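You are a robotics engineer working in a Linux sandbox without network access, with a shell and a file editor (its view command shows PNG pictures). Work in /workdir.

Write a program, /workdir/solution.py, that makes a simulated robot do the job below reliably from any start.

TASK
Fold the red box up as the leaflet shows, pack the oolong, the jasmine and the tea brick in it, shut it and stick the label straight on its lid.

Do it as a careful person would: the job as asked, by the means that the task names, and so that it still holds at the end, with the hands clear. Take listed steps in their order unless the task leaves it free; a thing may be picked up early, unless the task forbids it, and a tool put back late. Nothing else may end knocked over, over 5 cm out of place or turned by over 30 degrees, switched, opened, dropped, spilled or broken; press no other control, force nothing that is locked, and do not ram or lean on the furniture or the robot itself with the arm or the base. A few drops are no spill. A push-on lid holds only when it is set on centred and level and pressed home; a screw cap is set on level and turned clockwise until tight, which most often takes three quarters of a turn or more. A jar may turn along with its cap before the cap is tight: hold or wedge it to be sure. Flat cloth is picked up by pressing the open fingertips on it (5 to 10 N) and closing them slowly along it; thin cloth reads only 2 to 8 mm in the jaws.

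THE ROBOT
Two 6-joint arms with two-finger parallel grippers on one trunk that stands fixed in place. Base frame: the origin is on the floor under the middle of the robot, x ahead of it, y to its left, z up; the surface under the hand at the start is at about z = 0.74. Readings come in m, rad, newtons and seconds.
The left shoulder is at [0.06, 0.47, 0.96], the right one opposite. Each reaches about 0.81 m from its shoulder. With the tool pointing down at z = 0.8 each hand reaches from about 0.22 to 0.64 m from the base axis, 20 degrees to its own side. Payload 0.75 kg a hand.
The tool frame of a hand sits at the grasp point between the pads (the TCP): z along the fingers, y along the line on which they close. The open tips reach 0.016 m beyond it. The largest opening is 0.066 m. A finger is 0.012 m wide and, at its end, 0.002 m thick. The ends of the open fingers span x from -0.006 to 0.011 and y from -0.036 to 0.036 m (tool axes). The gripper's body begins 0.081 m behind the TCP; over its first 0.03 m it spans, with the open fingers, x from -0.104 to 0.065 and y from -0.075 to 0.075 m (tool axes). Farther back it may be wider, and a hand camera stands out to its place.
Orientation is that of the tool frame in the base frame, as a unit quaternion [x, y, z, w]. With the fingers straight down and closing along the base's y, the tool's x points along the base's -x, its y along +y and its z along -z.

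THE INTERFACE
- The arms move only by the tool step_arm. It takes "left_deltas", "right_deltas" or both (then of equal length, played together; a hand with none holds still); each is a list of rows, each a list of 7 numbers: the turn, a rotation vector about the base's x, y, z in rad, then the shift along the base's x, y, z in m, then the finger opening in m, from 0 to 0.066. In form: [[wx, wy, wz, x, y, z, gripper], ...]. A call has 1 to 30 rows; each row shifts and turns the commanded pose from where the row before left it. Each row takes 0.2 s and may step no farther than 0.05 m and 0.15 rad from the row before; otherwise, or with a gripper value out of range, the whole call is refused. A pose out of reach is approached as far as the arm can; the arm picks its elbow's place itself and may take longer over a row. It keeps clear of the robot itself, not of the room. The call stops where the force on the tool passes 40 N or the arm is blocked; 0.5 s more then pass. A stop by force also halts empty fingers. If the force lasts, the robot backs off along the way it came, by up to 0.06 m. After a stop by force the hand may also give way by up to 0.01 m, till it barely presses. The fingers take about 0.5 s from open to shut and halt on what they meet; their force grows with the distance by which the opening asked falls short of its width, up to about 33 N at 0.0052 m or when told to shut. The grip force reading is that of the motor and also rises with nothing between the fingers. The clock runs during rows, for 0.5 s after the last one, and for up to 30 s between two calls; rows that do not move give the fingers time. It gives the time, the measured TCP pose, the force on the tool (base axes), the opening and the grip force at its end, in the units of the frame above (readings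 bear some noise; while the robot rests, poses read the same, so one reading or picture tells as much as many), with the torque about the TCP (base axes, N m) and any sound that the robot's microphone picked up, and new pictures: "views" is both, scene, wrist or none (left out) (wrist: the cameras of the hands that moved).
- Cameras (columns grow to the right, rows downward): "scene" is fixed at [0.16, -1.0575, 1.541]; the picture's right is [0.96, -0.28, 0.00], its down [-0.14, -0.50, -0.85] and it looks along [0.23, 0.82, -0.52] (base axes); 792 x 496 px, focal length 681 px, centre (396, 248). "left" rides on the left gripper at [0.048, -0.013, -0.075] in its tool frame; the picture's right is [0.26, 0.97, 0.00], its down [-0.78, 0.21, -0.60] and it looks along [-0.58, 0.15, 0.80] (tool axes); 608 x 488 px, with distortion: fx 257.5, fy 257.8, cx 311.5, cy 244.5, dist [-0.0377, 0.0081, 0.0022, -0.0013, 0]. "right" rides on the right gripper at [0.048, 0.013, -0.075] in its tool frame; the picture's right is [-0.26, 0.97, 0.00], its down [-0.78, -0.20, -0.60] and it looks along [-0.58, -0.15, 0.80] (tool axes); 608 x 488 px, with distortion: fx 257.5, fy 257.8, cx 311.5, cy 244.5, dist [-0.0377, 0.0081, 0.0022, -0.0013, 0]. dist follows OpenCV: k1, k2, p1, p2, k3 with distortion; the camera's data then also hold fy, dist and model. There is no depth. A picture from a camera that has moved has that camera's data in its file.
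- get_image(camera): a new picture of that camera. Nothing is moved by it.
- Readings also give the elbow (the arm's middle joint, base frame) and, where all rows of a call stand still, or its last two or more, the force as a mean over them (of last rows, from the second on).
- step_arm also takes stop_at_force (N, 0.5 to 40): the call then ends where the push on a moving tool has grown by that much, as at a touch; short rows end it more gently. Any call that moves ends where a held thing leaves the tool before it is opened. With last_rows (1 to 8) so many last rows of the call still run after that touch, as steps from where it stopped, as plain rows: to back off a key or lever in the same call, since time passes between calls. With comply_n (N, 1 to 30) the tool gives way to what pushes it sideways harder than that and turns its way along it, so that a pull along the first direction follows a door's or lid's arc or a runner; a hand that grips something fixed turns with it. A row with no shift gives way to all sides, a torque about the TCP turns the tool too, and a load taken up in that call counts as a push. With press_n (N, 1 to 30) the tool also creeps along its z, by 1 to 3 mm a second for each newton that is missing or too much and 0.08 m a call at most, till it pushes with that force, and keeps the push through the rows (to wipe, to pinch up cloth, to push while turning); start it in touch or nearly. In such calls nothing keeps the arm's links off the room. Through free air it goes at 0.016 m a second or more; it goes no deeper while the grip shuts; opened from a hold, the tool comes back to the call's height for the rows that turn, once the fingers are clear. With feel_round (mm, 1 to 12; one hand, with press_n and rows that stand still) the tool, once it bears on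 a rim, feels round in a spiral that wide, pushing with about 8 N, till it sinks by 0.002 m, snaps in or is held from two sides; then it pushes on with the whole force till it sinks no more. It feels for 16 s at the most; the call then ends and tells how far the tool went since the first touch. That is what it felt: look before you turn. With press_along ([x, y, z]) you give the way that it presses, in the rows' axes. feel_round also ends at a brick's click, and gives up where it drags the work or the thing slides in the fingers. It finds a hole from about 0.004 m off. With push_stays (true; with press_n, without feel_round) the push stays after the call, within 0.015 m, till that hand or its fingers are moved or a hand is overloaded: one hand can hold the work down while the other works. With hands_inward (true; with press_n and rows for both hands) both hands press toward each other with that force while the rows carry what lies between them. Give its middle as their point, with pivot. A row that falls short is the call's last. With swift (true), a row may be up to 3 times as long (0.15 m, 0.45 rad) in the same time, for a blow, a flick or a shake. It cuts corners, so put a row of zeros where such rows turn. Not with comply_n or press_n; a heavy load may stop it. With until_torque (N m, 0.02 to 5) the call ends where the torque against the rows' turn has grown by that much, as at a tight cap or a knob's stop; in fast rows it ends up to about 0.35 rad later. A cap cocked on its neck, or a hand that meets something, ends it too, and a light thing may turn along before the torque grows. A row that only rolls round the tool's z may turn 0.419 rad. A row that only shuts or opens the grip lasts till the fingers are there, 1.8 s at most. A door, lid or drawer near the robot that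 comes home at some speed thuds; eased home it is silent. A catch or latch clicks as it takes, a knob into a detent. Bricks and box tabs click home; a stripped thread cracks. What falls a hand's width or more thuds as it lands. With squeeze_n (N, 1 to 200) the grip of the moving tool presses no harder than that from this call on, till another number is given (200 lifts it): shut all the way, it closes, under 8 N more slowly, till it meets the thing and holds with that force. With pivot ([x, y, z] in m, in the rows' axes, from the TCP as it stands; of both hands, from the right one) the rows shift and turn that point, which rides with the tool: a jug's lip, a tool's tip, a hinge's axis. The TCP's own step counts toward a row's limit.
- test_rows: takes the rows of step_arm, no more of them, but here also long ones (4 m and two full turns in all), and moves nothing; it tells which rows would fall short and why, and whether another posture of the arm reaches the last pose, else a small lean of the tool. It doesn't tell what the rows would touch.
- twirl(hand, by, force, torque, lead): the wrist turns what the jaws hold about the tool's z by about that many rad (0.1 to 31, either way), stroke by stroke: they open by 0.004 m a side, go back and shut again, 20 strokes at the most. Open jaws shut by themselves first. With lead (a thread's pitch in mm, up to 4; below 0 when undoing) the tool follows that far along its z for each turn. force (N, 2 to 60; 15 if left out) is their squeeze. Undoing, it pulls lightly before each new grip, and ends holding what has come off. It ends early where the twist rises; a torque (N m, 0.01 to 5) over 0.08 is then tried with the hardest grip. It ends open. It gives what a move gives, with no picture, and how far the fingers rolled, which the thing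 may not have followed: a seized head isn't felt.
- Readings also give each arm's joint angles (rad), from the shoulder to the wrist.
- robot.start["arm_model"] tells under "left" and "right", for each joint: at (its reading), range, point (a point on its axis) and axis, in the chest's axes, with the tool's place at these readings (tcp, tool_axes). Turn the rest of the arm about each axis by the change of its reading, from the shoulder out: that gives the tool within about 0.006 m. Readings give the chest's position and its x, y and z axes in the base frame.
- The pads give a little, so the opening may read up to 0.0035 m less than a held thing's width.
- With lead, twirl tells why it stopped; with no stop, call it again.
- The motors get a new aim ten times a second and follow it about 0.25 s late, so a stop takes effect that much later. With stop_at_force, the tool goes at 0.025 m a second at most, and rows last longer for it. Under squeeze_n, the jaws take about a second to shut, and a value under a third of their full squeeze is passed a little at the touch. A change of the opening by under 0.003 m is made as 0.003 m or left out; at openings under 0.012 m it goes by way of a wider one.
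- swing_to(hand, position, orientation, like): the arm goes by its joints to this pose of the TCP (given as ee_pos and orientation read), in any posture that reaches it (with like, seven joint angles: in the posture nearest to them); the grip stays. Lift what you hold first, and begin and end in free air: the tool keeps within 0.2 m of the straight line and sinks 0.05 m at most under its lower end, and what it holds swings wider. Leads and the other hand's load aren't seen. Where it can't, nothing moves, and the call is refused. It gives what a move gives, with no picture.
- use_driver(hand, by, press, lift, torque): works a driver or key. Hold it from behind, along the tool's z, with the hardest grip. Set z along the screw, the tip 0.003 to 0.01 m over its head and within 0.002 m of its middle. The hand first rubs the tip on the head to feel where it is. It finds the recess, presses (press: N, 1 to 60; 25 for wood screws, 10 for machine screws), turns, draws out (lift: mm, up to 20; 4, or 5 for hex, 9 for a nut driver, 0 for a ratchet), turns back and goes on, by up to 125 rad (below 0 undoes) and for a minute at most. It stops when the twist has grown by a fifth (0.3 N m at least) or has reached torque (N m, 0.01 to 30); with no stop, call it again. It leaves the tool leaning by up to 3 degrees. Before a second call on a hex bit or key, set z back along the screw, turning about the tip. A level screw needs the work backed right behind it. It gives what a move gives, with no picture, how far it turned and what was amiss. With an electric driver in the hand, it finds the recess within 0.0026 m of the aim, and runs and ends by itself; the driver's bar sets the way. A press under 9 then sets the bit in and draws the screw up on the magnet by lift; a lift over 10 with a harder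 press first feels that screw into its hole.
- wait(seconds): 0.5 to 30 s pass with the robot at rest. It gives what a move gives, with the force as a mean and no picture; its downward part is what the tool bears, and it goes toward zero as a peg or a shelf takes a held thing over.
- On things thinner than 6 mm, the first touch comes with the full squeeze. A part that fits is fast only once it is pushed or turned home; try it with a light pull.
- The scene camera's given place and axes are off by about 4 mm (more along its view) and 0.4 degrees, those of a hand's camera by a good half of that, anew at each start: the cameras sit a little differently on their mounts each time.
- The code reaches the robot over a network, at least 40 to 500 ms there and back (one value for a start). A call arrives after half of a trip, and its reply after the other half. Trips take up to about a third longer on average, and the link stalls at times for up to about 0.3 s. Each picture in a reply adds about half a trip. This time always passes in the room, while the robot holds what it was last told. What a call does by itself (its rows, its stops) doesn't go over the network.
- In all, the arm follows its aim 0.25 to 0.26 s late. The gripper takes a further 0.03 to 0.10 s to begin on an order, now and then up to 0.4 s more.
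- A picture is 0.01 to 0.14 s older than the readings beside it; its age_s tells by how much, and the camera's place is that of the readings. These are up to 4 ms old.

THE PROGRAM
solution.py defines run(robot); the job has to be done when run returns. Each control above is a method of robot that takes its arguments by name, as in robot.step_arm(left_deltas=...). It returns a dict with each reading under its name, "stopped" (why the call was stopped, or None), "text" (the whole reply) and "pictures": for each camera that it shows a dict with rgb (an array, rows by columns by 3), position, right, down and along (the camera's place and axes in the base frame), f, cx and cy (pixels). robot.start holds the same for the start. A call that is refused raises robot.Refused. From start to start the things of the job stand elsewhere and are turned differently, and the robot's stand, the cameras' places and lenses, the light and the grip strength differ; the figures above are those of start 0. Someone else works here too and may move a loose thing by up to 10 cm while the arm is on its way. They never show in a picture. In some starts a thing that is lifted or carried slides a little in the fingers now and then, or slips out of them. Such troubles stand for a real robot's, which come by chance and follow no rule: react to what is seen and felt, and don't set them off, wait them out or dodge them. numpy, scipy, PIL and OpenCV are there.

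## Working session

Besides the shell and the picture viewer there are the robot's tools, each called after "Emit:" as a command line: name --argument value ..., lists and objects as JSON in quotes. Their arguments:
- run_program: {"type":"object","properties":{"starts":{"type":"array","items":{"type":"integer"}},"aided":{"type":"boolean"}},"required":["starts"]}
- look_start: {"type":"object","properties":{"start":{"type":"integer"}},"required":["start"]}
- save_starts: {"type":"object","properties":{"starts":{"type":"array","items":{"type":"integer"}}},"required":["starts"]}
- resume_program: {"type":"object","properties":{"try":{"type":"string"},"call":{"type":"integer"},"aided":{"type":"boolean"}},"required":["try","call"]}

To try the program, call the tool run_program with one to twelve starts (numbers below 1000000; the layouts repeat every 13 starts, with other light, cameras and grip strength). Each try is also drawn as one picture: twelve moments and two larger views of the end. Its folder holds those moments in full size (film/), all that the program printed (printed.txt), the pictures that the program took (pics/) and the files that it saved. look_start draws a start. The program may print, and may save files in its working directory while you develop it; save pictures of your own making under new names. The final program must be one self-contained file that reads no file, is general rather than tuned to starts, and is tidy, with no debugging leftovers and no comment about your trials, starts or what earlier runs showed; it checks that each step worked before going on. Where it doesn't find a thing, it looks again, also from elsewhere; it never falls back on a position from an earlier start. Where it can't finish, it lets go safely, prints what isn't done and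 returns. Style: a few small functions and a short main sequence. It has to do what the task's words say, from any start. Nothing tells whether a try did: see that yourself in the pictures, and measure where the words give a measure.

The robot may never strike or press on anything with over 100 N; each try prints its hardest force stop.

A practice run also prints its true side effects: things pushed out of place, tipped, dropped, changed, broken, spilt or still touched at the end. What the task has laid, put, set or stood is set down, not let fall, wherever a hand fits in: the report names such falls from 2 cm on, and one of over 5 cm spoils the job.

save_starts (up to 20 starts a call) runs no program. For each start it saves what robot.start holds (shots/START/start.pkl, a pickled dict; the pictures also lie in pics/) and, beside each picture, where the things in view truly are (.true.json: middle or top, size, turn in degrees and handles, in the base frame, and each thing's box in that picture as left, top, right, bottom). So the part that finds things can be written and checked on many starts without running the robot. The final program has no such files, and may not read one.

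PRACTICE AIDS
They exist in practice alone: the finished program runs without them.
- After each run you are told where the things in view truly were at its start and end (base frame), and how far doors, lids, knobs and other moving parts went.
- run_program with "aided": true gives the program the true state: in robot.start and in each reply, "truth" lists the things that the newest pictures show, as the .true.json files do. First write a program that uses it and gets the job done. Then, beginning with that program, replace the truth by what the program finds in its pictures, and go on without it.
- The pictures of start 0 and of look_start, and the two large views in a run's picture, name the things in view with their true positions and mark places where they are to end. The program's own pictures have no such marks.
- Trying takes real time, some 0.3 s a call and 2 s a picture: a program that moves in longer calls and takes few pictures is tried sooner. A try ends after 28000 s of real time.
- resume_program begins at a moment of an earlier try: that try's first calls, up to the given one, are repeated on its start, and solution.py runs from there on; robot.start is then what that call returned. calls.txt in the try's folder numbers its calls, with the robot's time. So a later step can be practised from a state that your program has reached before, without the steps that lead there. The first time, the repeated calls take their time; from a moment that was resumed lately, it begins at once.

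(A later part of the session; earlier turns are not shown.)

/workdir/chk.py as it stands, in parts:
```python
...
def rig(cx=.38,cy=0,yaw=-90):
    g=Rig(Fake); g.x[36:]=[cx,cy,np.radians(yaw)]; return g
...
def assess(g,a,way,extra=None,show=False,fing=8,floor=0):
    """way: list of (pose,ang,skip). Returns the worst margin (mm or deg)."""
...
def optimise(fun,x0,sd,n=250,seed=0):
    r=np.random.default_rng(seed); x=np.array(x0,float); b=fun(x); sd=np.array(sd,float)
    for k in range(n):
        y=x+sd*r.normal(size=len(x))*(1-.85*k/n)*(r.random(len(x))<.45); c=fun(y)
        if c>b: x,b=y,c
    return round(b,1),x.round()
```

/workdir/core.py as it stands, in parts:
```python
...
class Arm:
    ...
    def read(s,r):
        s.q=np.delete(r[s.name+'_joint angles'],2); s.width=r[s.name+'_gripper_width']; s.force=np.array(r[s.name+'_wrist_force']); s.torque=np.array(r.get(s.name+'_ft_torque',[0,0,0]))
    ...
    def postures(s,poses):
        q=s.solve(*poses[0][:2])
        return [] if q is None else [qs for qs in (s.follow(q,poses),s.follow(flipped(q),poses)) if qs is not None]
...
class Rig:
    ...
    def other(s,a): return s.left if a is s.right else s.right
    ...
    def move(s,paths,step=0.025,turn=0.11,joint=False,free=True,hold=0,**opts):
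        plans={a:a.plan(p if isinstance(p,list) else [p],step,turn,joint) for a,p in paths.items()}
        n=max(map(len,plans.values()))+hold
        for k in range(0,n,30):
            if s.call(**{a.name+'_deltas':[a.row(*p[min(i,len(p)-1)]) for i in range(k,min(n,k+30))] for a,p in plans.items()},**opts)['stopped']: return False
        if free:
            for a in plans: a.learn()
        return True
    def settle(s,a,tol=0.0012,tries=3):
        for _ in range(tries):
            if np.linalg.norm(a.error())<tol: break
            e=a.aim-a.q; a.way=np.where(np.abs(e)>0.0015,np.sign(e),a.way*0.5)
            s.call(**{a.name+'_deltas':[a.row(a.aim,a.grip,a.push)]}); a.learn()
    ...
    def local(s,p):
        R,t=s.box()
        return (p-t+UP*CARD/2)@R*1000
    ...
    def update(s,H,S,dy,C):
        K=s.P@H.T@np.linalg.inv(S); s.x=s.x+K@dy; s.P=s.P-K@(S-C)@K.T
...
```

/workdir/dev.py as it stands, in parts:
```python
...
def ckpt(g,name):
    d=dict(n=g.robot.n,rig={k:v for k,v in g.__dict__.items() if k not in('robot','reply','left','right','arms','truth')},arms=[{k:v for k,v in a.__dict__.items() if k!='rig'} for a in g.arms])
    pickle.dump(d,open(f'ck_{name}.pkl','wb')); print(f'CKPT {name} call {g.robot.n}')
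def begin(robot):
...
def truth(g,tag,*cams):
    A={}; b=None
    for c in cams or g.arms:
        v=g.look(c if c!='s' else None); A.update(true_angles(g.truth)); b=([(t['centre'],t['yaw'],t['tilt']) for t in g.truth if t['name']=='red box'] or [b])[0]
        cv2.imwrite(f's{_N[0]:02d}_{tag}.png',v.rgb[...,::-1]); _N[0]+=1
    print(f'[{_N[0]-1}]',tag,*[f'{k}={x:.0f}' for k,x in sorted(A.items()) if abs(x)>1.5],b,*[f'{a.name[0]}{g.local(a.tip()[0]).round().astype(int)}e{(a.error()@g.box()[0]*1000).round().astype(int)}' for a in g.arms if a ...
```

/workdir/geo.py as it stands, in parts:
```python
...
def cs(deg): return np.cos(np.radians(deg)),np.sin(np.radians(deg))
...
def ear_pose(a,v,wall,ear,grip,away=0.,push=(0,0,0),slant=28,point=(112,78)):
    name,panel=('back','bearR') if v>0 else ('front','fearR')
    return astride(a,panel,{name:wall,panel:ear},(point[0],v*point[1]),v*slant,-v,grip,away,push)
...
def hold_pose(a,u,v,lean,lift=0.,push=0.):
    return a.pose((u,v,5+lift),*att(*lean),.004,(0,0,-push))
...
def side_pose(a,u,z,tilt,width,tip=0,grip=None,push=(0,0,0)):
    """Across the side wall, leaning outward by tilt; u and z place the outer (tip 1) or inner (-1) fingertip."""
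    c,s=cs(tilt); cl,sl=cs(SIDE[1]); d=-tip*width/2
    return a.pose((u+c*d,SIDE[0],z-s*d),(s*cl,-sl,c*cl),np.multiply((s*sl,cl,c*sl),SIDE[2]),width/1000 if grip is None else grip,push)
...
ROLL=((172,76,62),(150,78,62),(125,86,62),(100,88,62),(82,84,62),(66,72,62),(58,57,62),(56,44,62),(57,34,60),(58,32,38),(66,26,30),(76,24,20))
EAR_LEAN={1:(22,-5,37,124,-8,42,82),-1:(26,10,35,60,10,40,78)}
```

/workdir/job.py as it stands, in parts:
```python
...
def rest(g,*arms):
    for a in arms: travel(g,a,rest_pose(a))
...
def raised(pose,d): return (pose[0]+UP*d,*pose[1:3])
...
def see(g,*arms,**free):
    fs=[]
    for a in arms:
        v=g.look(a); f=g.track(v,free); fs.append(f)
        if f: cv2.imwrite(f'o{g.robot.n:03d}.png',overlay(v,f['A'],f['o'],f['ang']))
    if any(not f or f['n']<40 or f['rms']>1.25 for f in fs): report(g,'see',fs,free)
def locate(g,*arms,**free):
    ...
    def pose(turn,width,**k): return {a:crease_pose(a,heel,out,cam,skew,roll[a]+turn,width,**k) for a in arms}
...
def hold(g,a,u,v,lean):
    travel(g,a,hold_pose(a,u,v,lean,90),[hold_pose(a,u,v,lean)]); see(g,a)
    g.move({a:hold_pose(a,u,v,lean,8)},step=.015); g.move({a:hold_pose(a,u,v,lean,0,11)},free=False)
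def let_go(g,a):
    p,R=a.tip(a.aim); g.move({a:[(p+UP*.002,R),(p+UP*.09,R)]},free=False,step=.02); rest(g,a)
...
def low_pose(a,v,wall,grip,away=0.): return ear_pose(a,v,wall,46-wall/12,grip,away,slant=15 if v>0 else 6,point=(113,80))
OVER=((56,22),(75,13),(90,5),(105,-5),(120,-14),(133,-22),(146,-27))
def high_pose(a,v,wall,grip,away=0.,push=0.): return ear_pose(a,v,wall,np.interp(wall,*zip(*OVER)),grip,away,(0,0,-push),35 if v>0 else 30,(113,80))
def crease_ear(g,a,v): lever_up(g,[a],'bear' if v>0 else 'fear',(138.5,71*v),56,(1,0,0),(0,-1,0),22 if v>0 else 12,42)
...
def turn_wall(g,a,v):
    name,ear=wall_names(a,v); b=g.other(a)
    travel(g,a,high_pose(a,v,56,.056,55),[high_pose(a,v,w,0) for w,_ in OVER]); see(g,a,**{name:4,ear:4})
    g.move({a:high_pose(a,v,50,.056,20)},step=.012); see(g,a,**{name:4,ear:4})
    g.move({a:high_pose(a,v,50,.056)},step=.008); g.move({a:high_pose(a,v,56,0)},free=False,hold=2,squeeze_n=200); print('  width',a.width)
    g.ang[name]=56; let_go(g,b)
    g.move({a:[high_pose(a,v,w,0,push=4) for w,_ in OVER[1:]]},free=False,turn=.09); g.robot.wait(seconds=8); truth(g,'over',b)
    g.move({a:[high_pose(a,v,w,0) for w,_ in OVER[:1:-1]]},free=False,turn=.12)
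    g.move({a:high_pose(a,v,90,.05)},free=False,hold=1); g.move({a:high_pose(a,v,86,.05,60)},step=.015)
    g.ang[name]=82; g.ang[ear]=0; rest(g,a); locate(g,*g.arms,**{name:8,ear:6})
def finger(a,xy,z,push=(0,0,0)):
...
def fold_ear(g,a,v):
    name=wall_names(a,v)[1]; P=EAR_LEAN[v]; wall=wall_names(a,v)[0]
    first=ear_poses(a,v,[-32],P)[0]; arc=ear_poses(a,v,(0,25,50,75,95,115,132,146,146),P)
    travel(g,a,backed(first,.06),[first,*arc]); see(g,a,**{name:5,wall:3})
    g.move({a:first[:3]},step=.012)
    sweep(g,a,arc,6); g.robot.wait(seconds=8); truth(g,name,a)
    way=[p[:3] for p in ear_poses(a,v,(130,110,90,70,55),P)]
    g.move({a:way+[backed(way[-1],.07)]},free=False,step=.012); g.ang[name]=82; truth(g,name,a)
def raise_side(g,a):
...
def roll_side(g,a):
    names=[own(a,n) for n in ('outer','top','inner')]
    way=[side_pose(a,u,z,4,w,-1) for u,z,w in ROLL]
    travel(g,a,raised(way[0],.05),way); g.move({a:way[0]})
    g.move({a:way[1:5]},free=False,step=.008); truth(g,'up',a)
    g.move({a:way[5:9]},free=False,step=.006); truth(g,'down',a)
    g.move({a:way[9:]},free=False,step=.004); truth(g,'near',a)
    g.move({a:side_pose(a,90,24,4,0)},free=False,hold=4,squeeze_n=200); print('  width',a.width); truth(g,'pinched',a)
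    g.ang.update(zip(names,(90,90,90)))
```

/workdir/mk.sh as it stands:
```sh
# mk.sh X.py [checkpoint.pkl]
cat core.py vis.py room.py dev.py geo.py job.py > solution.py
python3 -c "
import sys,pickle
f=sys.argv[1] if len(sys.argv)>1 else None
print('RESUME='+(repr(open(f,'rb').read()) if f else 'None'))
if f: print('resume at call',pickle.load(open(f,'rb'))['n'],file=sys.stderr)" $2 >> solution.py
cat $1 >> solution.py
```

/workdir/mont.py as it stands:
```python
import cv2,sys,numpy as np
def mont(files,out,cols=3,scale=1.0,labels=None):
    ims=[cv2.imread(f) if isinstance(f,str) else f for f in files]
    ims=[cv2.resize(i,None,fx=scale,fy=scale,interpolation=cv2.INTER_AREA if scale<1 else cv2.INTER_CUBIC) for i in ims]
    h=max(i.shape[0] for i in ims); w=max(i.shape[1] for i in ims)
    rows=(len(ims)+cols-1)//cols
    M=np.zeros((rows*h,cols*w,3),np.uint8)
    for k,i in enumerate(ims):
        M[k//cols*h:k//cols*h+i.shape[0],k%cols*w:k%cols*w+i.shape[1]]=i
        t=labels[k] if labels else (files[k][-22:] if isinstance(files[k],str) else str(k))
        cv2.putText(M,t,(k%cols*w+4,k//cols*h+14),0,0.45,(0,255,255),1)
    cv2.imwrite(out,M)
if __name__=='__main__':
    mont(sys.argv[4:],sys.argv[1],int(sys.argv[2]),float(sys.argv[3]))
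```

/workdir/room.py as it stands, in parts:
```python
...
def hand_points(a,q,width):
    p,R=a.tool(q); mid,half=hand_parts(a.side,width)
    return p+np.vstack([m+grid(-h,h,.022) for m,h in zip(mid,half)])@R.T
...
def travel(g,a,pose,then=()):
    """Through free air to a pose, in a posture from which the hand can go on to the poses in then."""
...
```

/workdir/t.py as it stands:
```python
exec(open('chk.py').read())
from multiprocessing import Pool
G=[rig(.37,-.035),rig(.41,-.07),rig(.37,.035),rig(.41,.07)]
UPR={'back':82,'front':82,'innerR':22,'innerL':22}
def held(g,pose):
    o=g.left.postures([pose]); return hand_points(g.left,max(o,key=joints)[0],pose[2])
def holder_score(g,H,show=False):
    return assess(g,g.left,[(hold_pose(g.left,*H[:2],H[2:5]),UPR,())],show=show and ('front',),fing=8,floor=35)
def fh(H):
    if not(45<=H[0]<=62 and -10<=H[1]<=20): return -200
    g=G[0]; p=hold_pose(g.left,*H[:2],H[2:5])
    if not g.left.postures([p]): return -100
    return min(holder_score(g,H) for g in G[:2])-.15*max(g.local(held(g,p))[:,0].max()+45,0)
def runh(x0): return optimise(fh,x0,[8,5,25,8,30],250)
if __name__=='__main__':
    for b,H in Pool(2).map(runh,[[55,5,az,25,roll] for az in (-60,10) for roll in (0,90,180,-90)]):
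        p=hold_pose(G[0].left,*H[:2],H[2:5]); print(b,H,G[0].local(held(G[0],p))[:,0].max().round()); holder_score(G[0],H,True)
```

```bash
cd /workdir && ls runs/034_start7 runs/034_start7/film | head -50; cd runs/034_start7 && python3 ../../mont.py ../../v/a.png 3 0.75 s03* s04* s06* s07* s08* s10*
```

```text
runs/034_start7:
calls.txt
ck_earsL.pkl
ck_raisedL.pkl
ck_sideL.pkl
film
film.png
o174.png
o178.png
o195.png
o213.png
pics
printed.txt
s00_bearL.png
s01_bearL.png
s02_fearL.png
s03_fearL.png
s04_caught.png
s05_raised.png
s06_let.png
s07_up.png
s08_down.png
s09_near.png
s10_pinched.png
solution.py

runs/034_start7/film:
00_26s.png
01_47s.png
02_73s.png
03_90s.png
04_114s.png
05_136s.png
06_175s.png
07_211s.png
08_271s.png
09_318s.png
10_393s.png
11_462s.png
```

View /workdir/v/a.png

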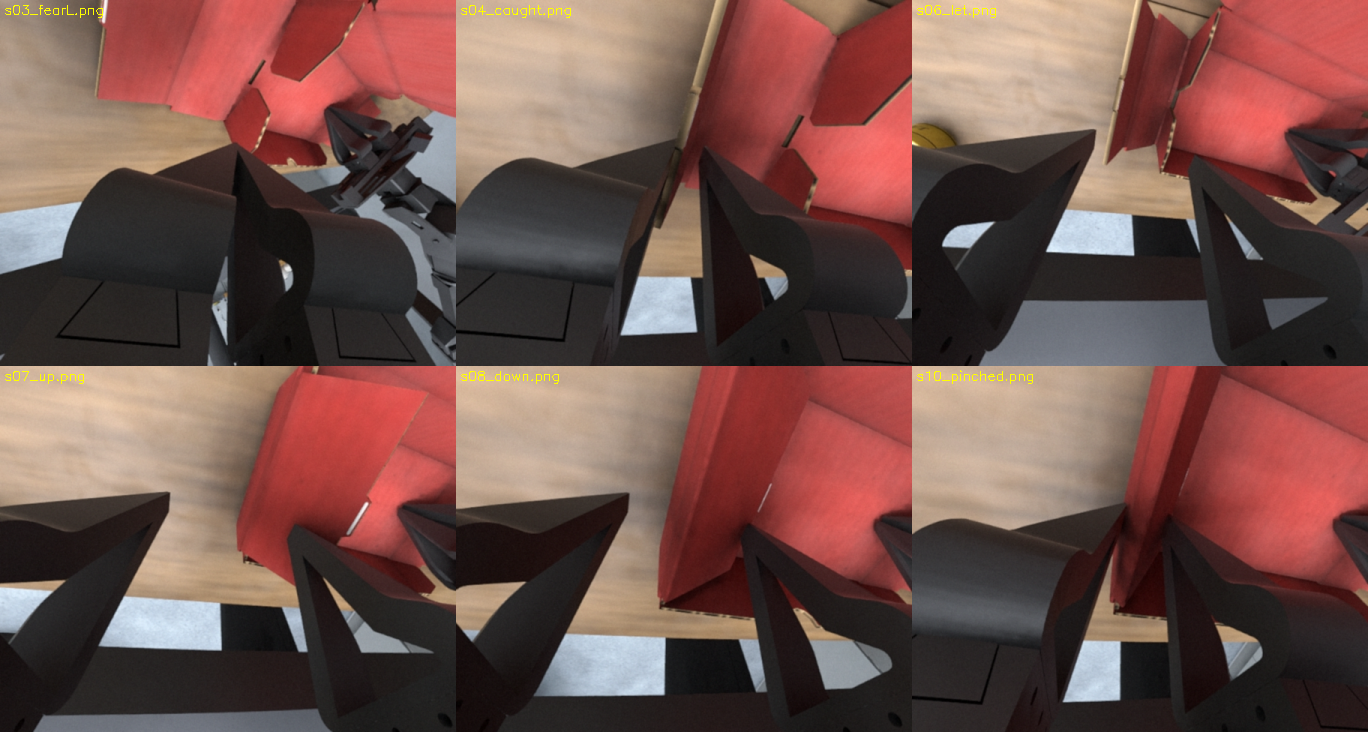

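```bash
cd /workdir; cat > t2.py <<'EOF'
exec(open('t.py').read().split("if __name__")[0])
for g in (rig(.38,-.03),rig(.35,-.025),rig(.41,-.07)):
 a=g.right
 for v,sl in ((1,35),(-1,30)):
  n,e=('back','bearR') if v>0 else ('front','fearR')
  for end in (((146,-27),(158,-35)),):
    print(v); assess(g,a,[(ear_pose(a,v,w,k,0,slant=sl,point=(113,80)),{'back':82,n:min(w,150),e:k},(e,)) for w,k in ((56,22),(90,5),(120,-14))+end],show=(n,))
EOF
python3 t2.py | grep -v ": 56\|: 90\|: 120"
```

```text
1
  {'back': 146} [ 31  34 122 -60 -35 -45] low 27 rail:27
  {'back': 150} [ 35  33 124 -43 -30 -69] low 30 d405:27 f2+:28 f2-:28
  joints 18
-1
  {'front': 146} [  26   37  115 -100  -52  104] low 23 d405:6 rail:24
  {'front': 150} [  27   39  109 -111  -54  127] low 29 d405:6 rail:29
  joints 34
1
  {'back': 146} [ 34  32 127 -51 -35 -51] low 27 rail:27
  {'back': 150} [ 39  31 129 -35 -32 -75] low 30 d405:27 f2+:28 f2-:28
  joints 20
-1
  {'front': 146} [ 29  35 120 -94 -50  99] low 23 d405:6 rail:24
  {'front': 150} [  30   36  115 -106  -52  123] low 29 d405:6 rail:29
  joints 34
1
  {'back': 146} [ 23  35 120 -71 -37 -40] low 27 rail:27
  {'back': 150} [ 26  33 123 -56 -32 -64] low 30 d405:27 f2+:28 f2-:28
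  joints 20
-1
  {'front': 146} [  19   38  112 -107  -56  105] low 23 d405:6 rail:24
  {'front': 150} [  20   40  106 -117  -58  127] low 29 d405:6 rail:29
  joints 36
```

```bash
cd /workdir && cat > t2.py <<'EOF'
exec(open('t.py').read().split("if __name__")[0])
g=rig(.38,-.03); a=g.right; v=-1; n,e='front','fearR'
for sl in (24,27,30):
  for pt in ((113,80),(116,85)):
    print(sl,pt); assess(g,a,[(ear_pose(a,v,w,k,0,slant=sl,point=pt),{'back':85,n:min(w,150),e:k},(e,)) for w,k in ((90,5),(120,-14),(135,-20),(146,-24),(158,-32))],show=(n,))
EOF
python3 t2.py | cut -c1-18,48-
```

```text
24 (113, 80)
  {'front': 90} [  cam:9
  {'front': 120} [22 cam:22 rail:24
  {'front': 135} [16 rail:16
  {'front': 146} [13 rail:13 d405:20 f2-:29
  {'front': 150} [] low 19 d405:19 rail:20
  joints 41
24 (116, 85)
  {'front': 90} [ 3 cam:14
  {'front': 120} [27 cam:27 rail:28
  {'front': 135} [20 rail:21
  {'front': 146} [17 rail:17 d405:23
  {'front': 150} [] low 23 d405:23 rail:23
  joints 41
27 (113, 80)
  {'front': 90} [ 4 cam:14
  {'front': 120} [27 cam:27 rail:28
  {'front': 135} [19 rail:20 d405:26
  {'front': 146} [15 d405:13 rail:16
  {'front': 150} [] low 21 d405:15 rail:21
  joints 41
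27 (116, 85)
  {'front': 90} [ 9 cam:19
  {'front': 120} [31
  {'front': 135} [23 rail:24 d405:28
  {'front': 146} [19 d405:17 rail:19
  {'front': 150} [] low 24 d405:19 rail:25
  joints 41
30 (113, 80)
  {'front': 90} [ 9 cam:20
  {'front': 120} [31
  {'front': 135} [22 d405:18 rail:23
  {'front': 146} [] low 17 d405:7 rail:18
  {'front': 150} [] low 22 d405:12 rail:22
  joints 40
30 (116, 85)
  {'front': 90} [ 4 cam:25
  {'front': 120} [36
  {'front': 135} [26 d405:21 rail:27
  {'front': 146} [] low 21 d405:11 rail:22
  {'front': 150} [] low 25 d405:16 rail:26
  joints 40
```

```bash
cd /workdir && python3 - <<'EOF'
s=open('job.py').read()
s=s.replace("OVER=((56,22),(75,13),(90,5),(105,-5),(120,-14),(133,-22),(146,-27))","OVER=((56,22),(75,13),(90,5),(105,-5),(120,-14),(135,-21),(146,-26),(158,-32))")
s=s.replace("35 if v>0 else 30,(113,80))","34 if v>0 else 27,(116,84))")
s=s.replace("g.robot.wait(seconds=8); truth(g,'over',b)","g.robot.wait(seconds=12); truth(g,'over',b)")
s=s.replace("g.move({a:high_pose(a,v,90,.05)},free=False,hold=1); g.move({a:high_pose(a,v,86,.05,60)},step=.015)","g.move({a:high_pose(a,v,90,.05)},free=False,hold=1); g.move({a:high_pose(a,v,90,.05,60)},step=.015)")
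s=s.replace("g.ang[name]=82; g.ang[ear]=0; rest(g,a)","g.ang[name]=85; g.ang[ear]=0; rest(g,a)")
s+='''def stroke_pose(a,z,grip,push=0.):
    c,s=cs(30)
    return a.pose((90.5,14,z),(.03,-s,c),(0,c,s),grip,(0,0,-push))
def stroke_ears(g,a):
    """Draw the two folded ears down between the pads, which pulls the long walls upright, and hold the box there."""
    travel(g,a,raised(stroke_pose(a,18,.036),.055),[stroke_pose(a,3,0)]); see(g,a,back=4,front=4)
    g.move({a:stroke_pose(a,19,.036)},step=.012); g.settle(a)
    g.move({a:stroke_pose(a,19,0)},free=False,hold=3,squeeze_n=4); print('  width',a.width); truth(g,'pinch',a)
    g.move({a:[stroke_pose(a,8,0,5),stroke_pose(a,6,0,11)]},free=False,step=.004); g.ang.update(back=91,front=91); truth(g,'stroked',a)
'''
open('job.py','w').write(s)
s=open('geo.py').read()
s=s.replace("EAR_LEAN={1:(22,","EAR_LEAN={1:(20,").replace("-1:(26,10","-1:(22,10")
open('geo.py','w').write(s)
EOF
cat > t2.py <<'EOF'
exec(open('t.py').read().split("if __name__")[0])
for g in G: assess(g,g.right,[(stroke_pose(g.right,z,w),{'back':90,'front':90,'bearR':88,'fearR':88},('bearR','fearR')) for z,w in ((19,.036),(5,0))],show=('x',))
EOF
python3 t2.py
cat > e.py <<'EOF'
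def run(robot):
    g=begin(robot); L,R=g.arms
    turn_wall(g,L,1)
    hold(g,R,0,-5,(-40,19,128)); turn_wall(g,L,-1); ckpt(g,'walls')
    hold(g,R,58,-5,(-7,24,145))
    for v in (1,-1): fold_ear(g,L,v)
    ckpt(g,'earsL')
    stroke_ears(g,L); ckpt(g,'stroked')
EOF
sh mk.sh e.py runs/033_start7/ck_low1.pkl
```

```text
  {} [ 58  33 109 -53  31 -78] low 51 f4-:27 cam:28 f3-:28
  {} [ 58  35 109 -55  30 -75] low 37 f4-:17 f0+:18 f4+:18
  joints 18
  {} [ 50  32 110 -55  27 -83] low 51 f4-:27 cam:28 f3-:28
  {} [ 50  34 110 -58  25 -79] low 37 f4-:17 f0+:18 f4+:18
  joints 13
  {} [ 62  41  92 -43  39 -86] low 51 f4-:27 cam:28 f3-:28
  {} [ 62  42  92 -45  38 -84] low 37 f4-:17 f0+:18 f4+:18
  joints 26
  {} [ 60  48  76 -37  44 -96] low 51 f4-:27 cam:28 f3-:28
  {} [ 60  50  76 -38  43 -94] low 37 f4-:17 f0+:18 f4+:18
  joints 27
resume at call 129
```

Emit:
resume_program --try "033_start7" --call 129 --aided true

```text
start 7: the program ran to its end; ended at 443 s after 90 calls; force stops 0; side effects: gift box is still touched; gift box left front ear is still touched; gift box lid is still touched; gift box left back ear is still touched; picture: runs/035_start7/film.png
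truly, at the start (base frame, m): red box middle [0.358, -0.025, 0.741], turned -88.0 degrees; oolong middle [0.382, 0.275, 0.758], turned -54.0 degrees; red box inside top [0.362, -0.025, 0.743], turned -88.0 degrees; jasmine middle [0.301, 0.354, 0.758], turned 36.0 degrees; tea brick middle [0.54, 0.345, 0.751], turned 130.0 degrees; label middle [0.579, -0.317, 0.815], turned -82.0 degrees; red box front wall middle [0.281, -0.029, 0.741], turned to 0.0 degrees (shut 90.0, open 0.0); red box right outer wall middle [0.363, -0.144, 0.741], turned to -0.0 degrees (shut 90.0, open 0.0); red box right front ear middle [0.287, -0.141, 0.741], turned to -0.0 degrees (shut 90.0, open 0.0); red box back wall middle [0.435, -0.022, 0.741], turned to -0.0 degrees (shut 90.0, open 0.0); red box right wall top middle [0.364, -0.173, 0.741], turned to -0.0 degrees (shut 90.0, open 0.0); red box right back ear middle [0.438, -0.134, 0.741], turned to 0.0 degrees (shut 90.0, open 0.0); red box right inner wall middle [0.365, -0.201, 0.741], turned to 0.0 degrees (shut 90.0, open 0.0); red box left outer wall middle [0.353, 0.094, 0.741], turned to -0.0 degrees (shut 90.0, open 0.0); red box left front ear middle [0.278, 0.084, 0.741], turned to -0.0 degrees (shut 90.0, open 0.0); red box lid middle [0.51, -0.019, 0.741], turned to -0.0 degrees (shut 90.0, open 0.0)
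truly, at the end (base frame, m): red box middle [0.377, 0.027, 0.741], turned -95.0 degrees; oolong middle [0.406, 0.418, 0.758], turned -53.0 degrees; red box inside top [0.381, 0.026, 0.743], turned -95.0 degrees; jasmine middle [0.301, 0.354, 0.758], turned 36.0 degrees; tea brick middle [0.54, 0.345, 0.751], turned 130.0 degrees; label middle [0.579, -0.317, 0.815], turned -82.0 degrees; red box left back ear middle [0.413, 0.114, 0.765], turned to 90.3 degrees (shut 90.0, open 0.0); red box left outer wall middle [0.387, 0.145, 0.742], turned to 0.1 degrees (shut 90.0, open 0.0); red box left front ear middle [0.351, 0.12, 0.769], turned to 88.1 degrees (shut 90.0, open 0.0); red box right outer wall middle [0.367, -0.092, 0.742], turned to 0.1 degrees (shut 90.0, open 0.0); red box left wall top middle [0.39, 0.174, 0.742], turned to 0.5 degrees (shut 90.0, open 0.0); red box right front ear middle [0.309, -0.08, 0.765], turned to -9.6 degrees (shut 90.0, open 0.0); red box right back ear middle [0.422, -0.089, 0.766], turned to -9.6 degrees (shut 90.0, open 0.0); red box right wall top middle [0.365, -0.121, 0.742], turned to -0.0 degrees (shut 90.0, open 0.0); red box left inner wall middle [0.392, 0.201, 0.75], turned to 18.8 degrees (shut 90.0, open 0.0); red box front wall middle [0.321, 0.031, 0.766], turned to 80.1 degrees (shut 90.0, open 0.0)
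truly, parts that move: red box front wall turns from 90 (shut) to 0 (open) degrees: 0 at the start, 0 to 144.7 on the way, 80.1 at the end; red box right outer wall turns from 90 (shut) to 0 (open) degrees: -0 at the start, -0.3 to 0.9 on the way, 0.1 at the end; red box right front ear turns from 90 (shut) to 0 (open) degrees: -0 at the start, -22.5 to -0 on the way, -9.6 at the end; red box back wall turns from 90 (shut) to 0 (open) degrees: -0 at the start, -0 to 144.6 on the way, 75.6 at the end; red box right wall top turns from 90 (shut) to 0 (open) degrees: -0 at the start, -0 to 5.6 on the way, -0 at the end; red box right back ear turns from 90 (shut) to 0 (open) degrees: 0 at the start, -9.7 to 0.3 on the way, -9.6 at the end; red box right inner wall turns from 90 (shut) to 0 (open) degrees: 0 at the start, 0 to 41.3 on the way, 19.4 at the end; red box left outer wall turns from 90 (shut) to 0 (open) degrees: -0 at the start, -0.3 to 2.4 on the way, 0.1 at the end
  width 0.0018
[0] over back=145 bearL=-27 fearL=24 front=28 innerL=19 innerR=20 ([0.343, 0.033, 0.745], -106.0, 4) l[-113   30   31]e[-1  4  5]
   locate 0.87 [(196, 0.9), (148, 1.2)] back=88/nan bearL=4/nan [ 1.3 -0.7 12.5]
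   see [(35, 1.5)] [ 1.3 -0.6 12.2]
   see [(126, 1.3)] front=31/28 fearL=25/24 [ 1.  -0.6 14.5]
  width 0.002
[1] over back=82 bearL=3 fearL=-25 fearR=-22 front=145 innerL=19 outerL=2 ([0.389, 0.026, 0.743], -96.0, 1) l[-116  -30   26]e[-4 -3  0]
   locate 0.85 [(238, 1.2), (126, 1.3)] front=84/nan fearL=1/2 [2.9 0.4 7.2]
CKPT walls call 171
   see [(34, 1.4)] bearL=4/3 back=85/80 [3.3 0.4 7.6]
   lag 1.1 f 0.3   lag 0.3 f 0.3   lag -0.3 f 0.3   lag 0.3 f 0.3   lag 1.2 f 0.6   lag -0.2 f 0.6   lag 0.6 f 0.9   lag -1.3 f 0.2   lag -1.3 f 0.0
[2] bearL back=76 bearL=154 bearR=-10 fearR=-10 front=86 ([0.377, 0.027, 0.741], -95.0, 0) l[-65  32  21]e[0 1 1] r[62 -6  7]e[ 4 -1  2]
[3] bearL back=76 bearL=91 bearR=-10 fearR=-10 front=86 innerL=19 ([0.377, 0.027, 0.741], -95.0, 0) l[-157   25   73]e[ 1  0 -1] r[62 -6  7]e[ 4 -1  2]
   lag 1.2 f 0.3   lag 0.6 f 0.5   lag -0.8 f 0.2   lag -0.6 f 0.0   lag 0.0 f 0.0   lag 0.5 f 0.1   lag 1.0 f 0.2   lag 0.8 f 0.4   lag -1.4 f 0.2
[4] fearL back=76 bearL=91 bearR=-10 fearL=148 fearR=-10 front=80 ([0.377, 0.027, 0.741], -95.0, 0) l[-64 -31  21]e[ 2  0 -1] r[62 -6  7]e[ 4 -1  2]
[5] fearL back=76 bearR=-10 fearL=88 fearR=-10 front=80 innerL=19 ([0.377, 0.027, 0.741], -95.0, 0) l[-154  -23   77]e[ 1  0 -1] r[62 -6  7]e[ 4 -1  2]
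CKPT earsL call 209
   see [(24, 1.6)] back=85/76 front=85/80 [3.1 0.4 7.9]
  width 0.0169
[6] pinch bearL=91 bearR=-10 fearL=88 fearR=-10 front=80 innerL=19 ([0.377, 0.027, 0.741], -95.0, 0) l[-89  13  19]e[ 1 -1  0] r[62 -6  7]e[ 4 -1  2]
[7] stroked bearL=90 bearR=-10 fearL=88 fearR=-10 front=80 innerL=19 ([0.377, 0.027, 0.741], -95.0, 0) l[-91  10   7]e[ 0 -4  1] r[62 -6  7]e[ 4 -1  2]
CKPT stroked call 219
```

```bash
cd /workdir/runs/035_start7 && python3 -c "
import cv2
im=cv2.imread('film.png'); print(im.shape); h=im.shape[0]; cv2.imwrite('../../v/b.png',im[int(h*.55):])" && python3 ../../mont.py ../../v/a.png 3 0.7 s06* s07* o2*.png; ls o*
```

```text
(1000, 1280, 3)
o132.png
o134.png
o148l.png
o148r.png
o150.png
o155.png
o157.png
o171l.png
o171r.png
o173.png
o178.png
o195.png
o213.png
```

View /workdir/v/a.png

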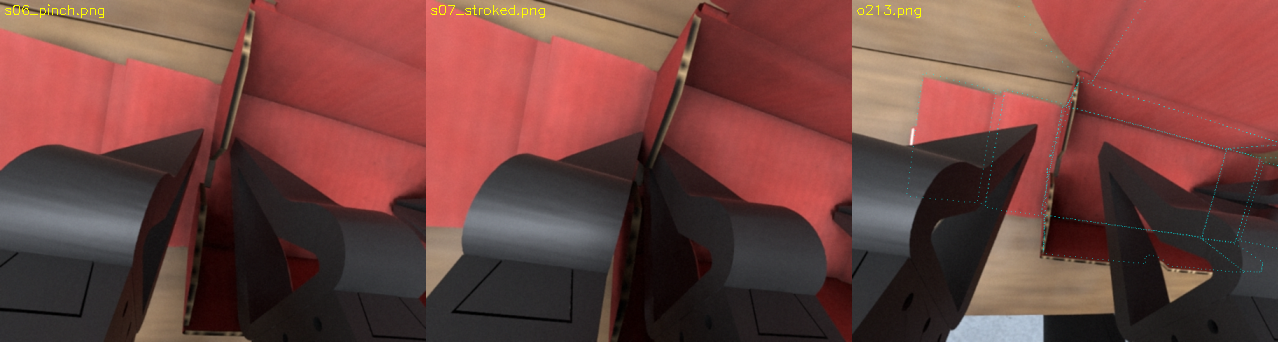

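View /workdir/v/b.png

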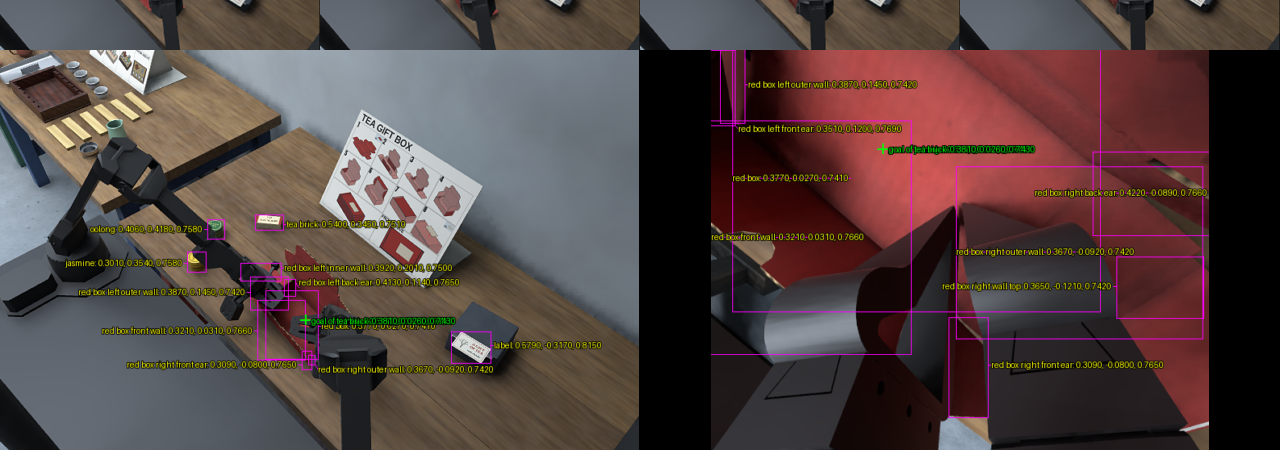

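```bash
cd /workdir && cat > t.py <<'EOF'
exec(open('chk.py').read())
from multiprocessing import Pool
G=[rig(.37,-.03),rig(.41,-.07),rig(.37,.03),rig(.41,.07)]
UPR={'back':90,'front':88,'innerR':20,'innerL':20}
def held(g,pose):
    o=g.left.postures([pose]); return hand_points(g.left,max(o,key=joints)[0],pose[2])
def holder_score(g,H,show=False):
    return assess(g,g.left,[(hold_pose(g.left,*H[:2],H[2:5]),UPR,())],show=show and ('front',),fing=8,floor=35)
def fh(H):
    if not(45<=H[0]<=80 and -20<=H[1]<=20): return -200
    g=G[0]; p=hold_pose(g.left,*H[:2],H[2:5])
    if not g.left.postures([p]): return -100
    return min(holder_score(g,H) for g in G[:2])-.15*max(g.local(held(g,p))[:,0].max()+35,0)
def runh(x0): return optimise(fh,x0,[8,5,25,8,30],300)
if __name__=='__main__':
    for b,H in Pool(2).map(runh,[[65,-5,az,25,roll] for az in (-60,10) for roll in (0,90,180,-90)]):
        p=hold_pose(G[0].left,*H[:2],H[2:5]); print(b,H,G[0].local(held(G[0],p))[:,0].max().round()); holder_score(G[0],H,True)
EOF
python3 t.py
```

```text
6.1 [ 78.  -5. -60.  26.   8.] -22.0
  {'front': 88} [ 59  38  98 -32  24  48] low 53 d405:9 f3-:9 f4-:16
  joints 12
15.8 [ 79. -10. -54.  15. 145.] -20.0
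  {'front': 88} [  57   40   92   -9   35 -117] low 75 f0-:19 cam:19 f0+:20
  joints 23
15.7 [ 80. -10. -57.  15. 148.] -19.0
  {'front': 88} [  57   40   92  -11   35 -116] low 74 f0-:19 cam:20 f0+:20
  joints 23
11.2 [  78.  -10.  -39.   18. -100.] -36.0
  {'front': 88} [ 55  39  95  -2  28 106] low 73 rail:12 f3+:12 f0+:19
  joints 16
13.0 [ 78.  -3. -55.  20. -80.] -33.0
  {'front': 88} [ 57  39  95 -15  28 114] low 69 f3+:14 rail:15 f4+:17
  joints 16
7.6 [ 64. -20. -19.  21. 181.] -38.0
  {'front': 88} [ 54  39  96  14  26 150] low 59 f3+:8 rail:8 f2+:14
  joints 14
10.7 [ 69. -16. -19.  21. 248.] -38.0
  {'front': 88} [53 39 96 15 26 81] low 67 f3+:12 rail:12 d405:13
  joints 14
-0.0 [ 78. -15.  10.  20. -93.] -37.0
  {'front': 88} [48 41 90 25 39 23] low 70 d405:0 f0+:19 f0-:22
  joints 27
```

```bash
cd /workdir && python3 - <<'EOF'
s=open('job.py').read()
s=s.replace("(146,-26),(158,-32))","(149,-27))")
s=s.replace("g.move({a:stroke_pose(a,19,0)},free=False,hold=3,squeeze_n=4); print","g.move({a:stroke_pose(a,19,.014)},free=False,hold=2); g.move({a:stroke_pose(a,19,0)},free=False,hold=9,squeeze_n=4); print")
s=s.replace("g.ang.update(back=91,front=91); truth(g,'stroked',a)","g.ang.update(back=91,front=91); truth(g,'stroked',a,g.other(a))")
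open('job.py','w').write(s)
EOF
cat > e.py <<'EOF'
def run(robot):
    g=begin(robot); L,R=g.arms
    let_go(g,R); rest(g,L); locate(g,L,R,back=6,front=6)
    stroke_ears(g,L); ckpt(g,'stroked')
    for v in (1,-1): fold_ear(g,R,v)
    ckpt(g,'earsR')
    raise_side(g,R); ckpt(g,'raisedR')
    roll_side(g,R); ckpt(g,'sideR')
EOF
sh mk.sh e.py runs/035_start7/ck_earsL.pkl
```

```text
resume at call 209
```

Emit:
resume_program --try "035_start7" --call 209 --aided true

```text
start 7: the program ran to its end; ended at 572 s after 78 calls; force stops 0; side effects: gift box is still touched; gift box left back ear is still touched; gift box right side is still touched; gift box right inner is still touched; gift box left side is still touched; picture: runs/036_start7/film.png
truly, at the start (base frame, m): red box middle [0.358, -0.025, 0.741], turned -88.0 degrees; oolong middle [0.382, 0.275, 0.758], turned -54.0 degrees; red box inside top [0.362, -0.025, 0.743], turned -88.0 degrees; jasmine middle [0.301, 0.354, 0.758], turned 36.0 degrees; tea brick middle [0.54, 0.345, 0.751], turned 130.0 degrees; label middle [0.579, -0.317, 0.815], turned -82.0 degrees; red box front wall middle [0.281, -0.029, 0.741], turned to 0.0 degrees (shut 90.0, open 0.0); red box right outer wall middle [0.363, -0.144, 0.741], turned to -0.0 degrees (shut 90.0, open 0.0); red box right front ear middle [0.287, -0.141, 0.741], turned to -0.0 degrees (shut 90.0, open 0.0); red box back wall middle [0.435, -0.022, 0.741], turned to -0.0 degrees (shut 90.0, open 0.0); red box right wall top middle [0.364, -0.173, 0.741], turned to -0.0 degrees (shut 90.0, open 0.0); red box right back ear middle [0.438, -0.134, 0.741], turned to 0.0 degrees (shut 90.0, open 0.0); red box right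 inner wall middle [0.365, -0.201, 0.741], turned to 0.0 degrees (shut 90.0, open 0.0); red box left outer wall middle [0.353, 0.094, 0.741], turned to -0.0 degrees (shut 90.0, open 0.0); red box left front ear middle [0.278, 0.084, 0.741], turned to -0.0 degrees (shut 90.0, open 0.0); red box lid middle [0.51, -0.019, 0.741], turned to -0.0 degrees (shut 90.0, open 0.0)
truly, at the end (base frame, m): red box middle [0.384, 0.028, 0.741], turned -92.0 degrees; oolong middle [0.406, 0.418, 0.758], turned -53.0 degrees; red box inside top [0.388, 0.028, 0.743], turned -92.0 degrees; jasmine middle [0.301, 0.354, 0.758], turned 36.0 degrees; tea brick middle [0.54, 0.345, 0.751], turned 130.0 degrees; label middle [0.579, -0.317, 0.815], turned -82.0 degrees; red box right front ear middle [0.347, -0.06, 0.769], turned to 90.0 degrees (shut 90.0, open 0.0); red box left back ear middle [0.417, 0.118, 0.766], turned to 88.9 degrees (shut 90.0, open 0.0); red box right inner wall middle [0.381, -0.058, 0.772], turned to 124.1 degrees (shut 90.0, open 0.0); red box left outer wall middle [0.389, 0.147, 0.742], turned to 0.2 degrees (shut 90.0, open 0.0); red box right wall top middle [0.381, -0.061, 0.795], turned to 52.9 degrees (shut 90.0, open 0.0); red box right outer wall middle [0.381, -0.065, 0.767], turned to 90.6 degrees (shut 90.0, open 0.0); red box left front ear middle [0.353, 0.12, 0.769], turned to 88.1 degrees (shut 90.0, open 0.0); red box left wall top middle [0.39, 0.176, 0.742], turned to 0.5 degrees (shut 90.0, open 0.0); red box left inner wall middle [0.39, 0.203, 0.75], turned to 18.7 degrees (shut 90.0, open 0.0); red box front wall middle [0.328, 0.03, 0.766], turned to 79.1 degrees (shut 90.0, open 0.0)
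truly, parts that move: red box front wall turns from 90 (shut) to 0 (open) degrees: 0 at the start, 0 to 144.6 on the way, 79.1 at the end; red box right outer wall turns from 90 (shut) to 0 (open) degrees: -0 at the start, -0 to 90.6 on the way, 90.6 at the end; red box right front ear turns from 90 (shut) to 0 (open) degrees: -0 at the start, -22.3 to 156 on the way, 90 at the end; red box back wall turns from 90 (shut) to 0 (open) degrees: -0 at the start, -0 to 144.6 on the way, 90.2 at the end; red box right wall top turns from 90 (shut) to 0 (open) degrees: -0 at the start, -0 to 52.9 on the way, 52.9 at the end; red box right back ear turns from 90 (shut) to 0 (open) degrees: 0 at the start, -9.7 to 147 on the way, 90.1 at the end; red box right inner wall turns from 90 (shut) to 0 (open) degrees: 0 at the start, 0 to 128.2 on the way, 124.1 at the end; red box left outer wall turns from 90 (shut) to 0 (open) degrees: -0 at the start, -0 to 3.4 on the way, 0.2 at the end
dth 0.0026
[0] pinch back=76 bearL=90 fearL=88 fearR=-9 front=80 innerL=19 ([0.379, 0.027, 0.742], -94.0, 0) l[-91  14  18]e[-1  0 -1]
[2] stroked back=91 bearL=88 fearL=88 front=80 innerL=19 ([0.381, 0.027, 0.742], -93.0, 0) l[-92  11   7]e[-1 -3  1]
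CKPT stroked call 226
   lag -3.2 f 0.0   lag -2.6 f 0.0   lag -2.8 f 0.0   lag -2.2 f 0.0   lag -1.8 f 0.0   lag 1.0 f 0.7   lag 1.9 f 2.0   lag -1.4 f 1.4   lag -0.7 f 1.1
[3] bearR back=91 bearL=88 bearR=144 fearL=88 fearR=-9 innerL=19 ([0.384, 0.027, 0.742], -92.0, 0) l[-93  11   7]e[-2 -2  1] r[65 31 15]e[-1  0 -5]
[4] bearR bearL=88 bearR=84 fearL=88 innerL=19 innerR=19 ([0.384, 0.027, 0.742], -92.0, 0) l[-92  11   7]e[-2 -2  1] r[156  24  71]e[-1 -1 -4]
   see [(36, 1.2)] fearR=-3/-9 front=89/80 [ -4.    0.8 -24.6]
   lag 0.9 f 0.2   lag 0.0 f 0.2   lag 0.7 f 0.6   lag 0.6 f 0.9   lag -0.7 f 0.7   lag -0.6 f 0.5   lag -1.2 f 0.4   lag -0.6 f 0.3   lag -1.7 f 0.1
[5] fearR bearL=89 bearR=84 fearL=88 fearR=155 front=78 innerL=19 ([0.384, 0.027, 0.742], -92.0, 1) l[-92  12   7]e[-2 -2  1] r[ 64 -32  21]e[-1 -1 -1]
[6] fearR bearL=89 fearL=88 fearR=92 innerL=19 innerR=19 ([0.384, 0.027, 0.742], -92.0, 1) l[-92  12   7]e[-2 -2  1] r[154 -21  78]e[0 2 0]
CKPT earsR call 260
   see [(7, 1.4)] innerR=20/19 [ -4.    0.8 -24.6]
[7] caught bearL=89 bearR=84 fearL=88 fearR=92 innerL=19 innerR=53 outerR=9 topR=13 ([0.385, 0.029, 0.742], -92.0, 0) l[-93  12   7]e[-3 -2  1] r[151 -19  31]e[2 3 1]
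  width 0.0019
[8] raised bearL=89 bearR=89 fearL=88 fearR=92 innerL=19 innerR=16 outerL=3 outerR=88 ([0.385, 0.029, 0.746], -92.0, 3) l[-93  12   7]e[-3 -2  1] r[ 89 -22  86]e[2 0 0]
[9] let back=90 bearL=89 fearL=88 innerL=19 innerR=28 outerL=2 topR=2 ([0.384, 0.029, 0.743], -92.0, 1) l[-93  12   7]e[-2 -1  1]
CKPT raisedR call 277
[10] up bearL=89 fearL=88 fearR=92 innerL=19 innerR=37 outerR=85 topR=6 ([0.384, 0.028, 0.741], -92.0, 0) l[-93  12   7]e[-2 -1  1] r[114 -20  83]e[1 2 2]
[11] down bearL=89 bearR=90 fearL=88 fearR=92 innerL=19 innerR=111 outerR=90 topR=17 ([0.384, 0.028, 0.741], -92.0, 0) l[-93  12   7]e[-2 -1  1] r[ 86 -20  34]e[-1  2  2]
[12] near bearL=89 bearR=90 fearL=88 fearR=90 innerL=19 innerR=128 outerR=90 topR=26 ([0.384, 0.028, 0.741], -92.0, 0) l[-93  12   7]e[-2 -1  1] r[ 83 -20  28]e[-3  2  4]
  width 0.01
[13] pinched bearL=89 bearR=90 fearL=88 fearR=90 innerL=19 innerR=124 outerR=91 topR=52 ([0.384, 0.028, 0.741], -92.0, 0) l[-93  12   7]e[-2 -1  1] r[ 88 -20  28]e[-2  2  4]
CKPT sideR call 287
```

```bash
cd /workdir && python3 - <<'EOF'
s=open('job.py').read()
s=s[:s.index('def stroke_pose')]
s+='''def stroke_pose(a,v,slant,z,grip,push=0.):
    c,s=cs(slant)
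    return a.pose((90.5,v,z),(.03,-s,c),(0,c,s),grip,(0,0,-push))
def stroke(g,a,v,slant,z,to,push):
    """Draw a folded ear down between the pads, which pulls its wall upright."""
    g.move({a:stroke_pose(a,v,slant,z,.03)},step=.012); g.settle(a)
    g.move({a:stroke_pose(a,v,slant,z,.014)},free=False,hold=1); g.move({a:stroke_pose(a,v,slant,z,0)},free=False,hold=9,squeeze_n=4); print('  width',a.width)
    g.move({a:[stroke_pose(a,v,slant,to+2,0,5),stroke_pose(a,v,slant,to,0,push)]},free=False,step=.004); truth(g,'stroked',a)
def unstroke(g,a,v,slant,z):
    g.move({a:stroke_pose(a,v,slant,z,.03)},free=False,hold=2,squeeze_n=200)
'''
s=s.replace("""print('  width',a.width); truth(g,'pinched',a)
""","""print('  width',a.width); truth(g,'pinched',a)
    for k in range(2):
        g.move({a:side_pose(a,90,36,4,16)},free=False,hold=2); g.move({a:side_pose(a,90,36,4,0)},free=False,hold=5,squeeze_n=8)
        g.move({a:side_pose(a,90,22,4,0,push=(0,0,-10))},free=False,step=.004,hold=2); print('  width',a.width); truth(g,'dragged',a)
""")
open('job.py','w').write(s)
EOF
cat > e.py <<'EOF'
def run(robot):
    g=begin(robot); L,R=g.arms; g.ang['front']=80
    travel(g,R,stroke_pose(R,-18,12,75,.03)); stroke(g,R,-18,12,24,12,5); unstroke(g,R,-18,12,14); g.move({R:stroke_pose(R,-18,12,75,.03)}); truth(g,'front',R)
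    g.ang['front']=86
    raise_side(g,R); ckpt(g,'raisedR')
    roll_side(g,R); ckpt(g,'sideR')
    g.move({R:side_pose(R,90,26,4,40)},free=False,hold=2,squeeze_n=200); truth(g,'open',R)
EOF
sh mk.sh e.py runs/036_start7/ck_earsR.pkl
```

```text
resume at call 260
```

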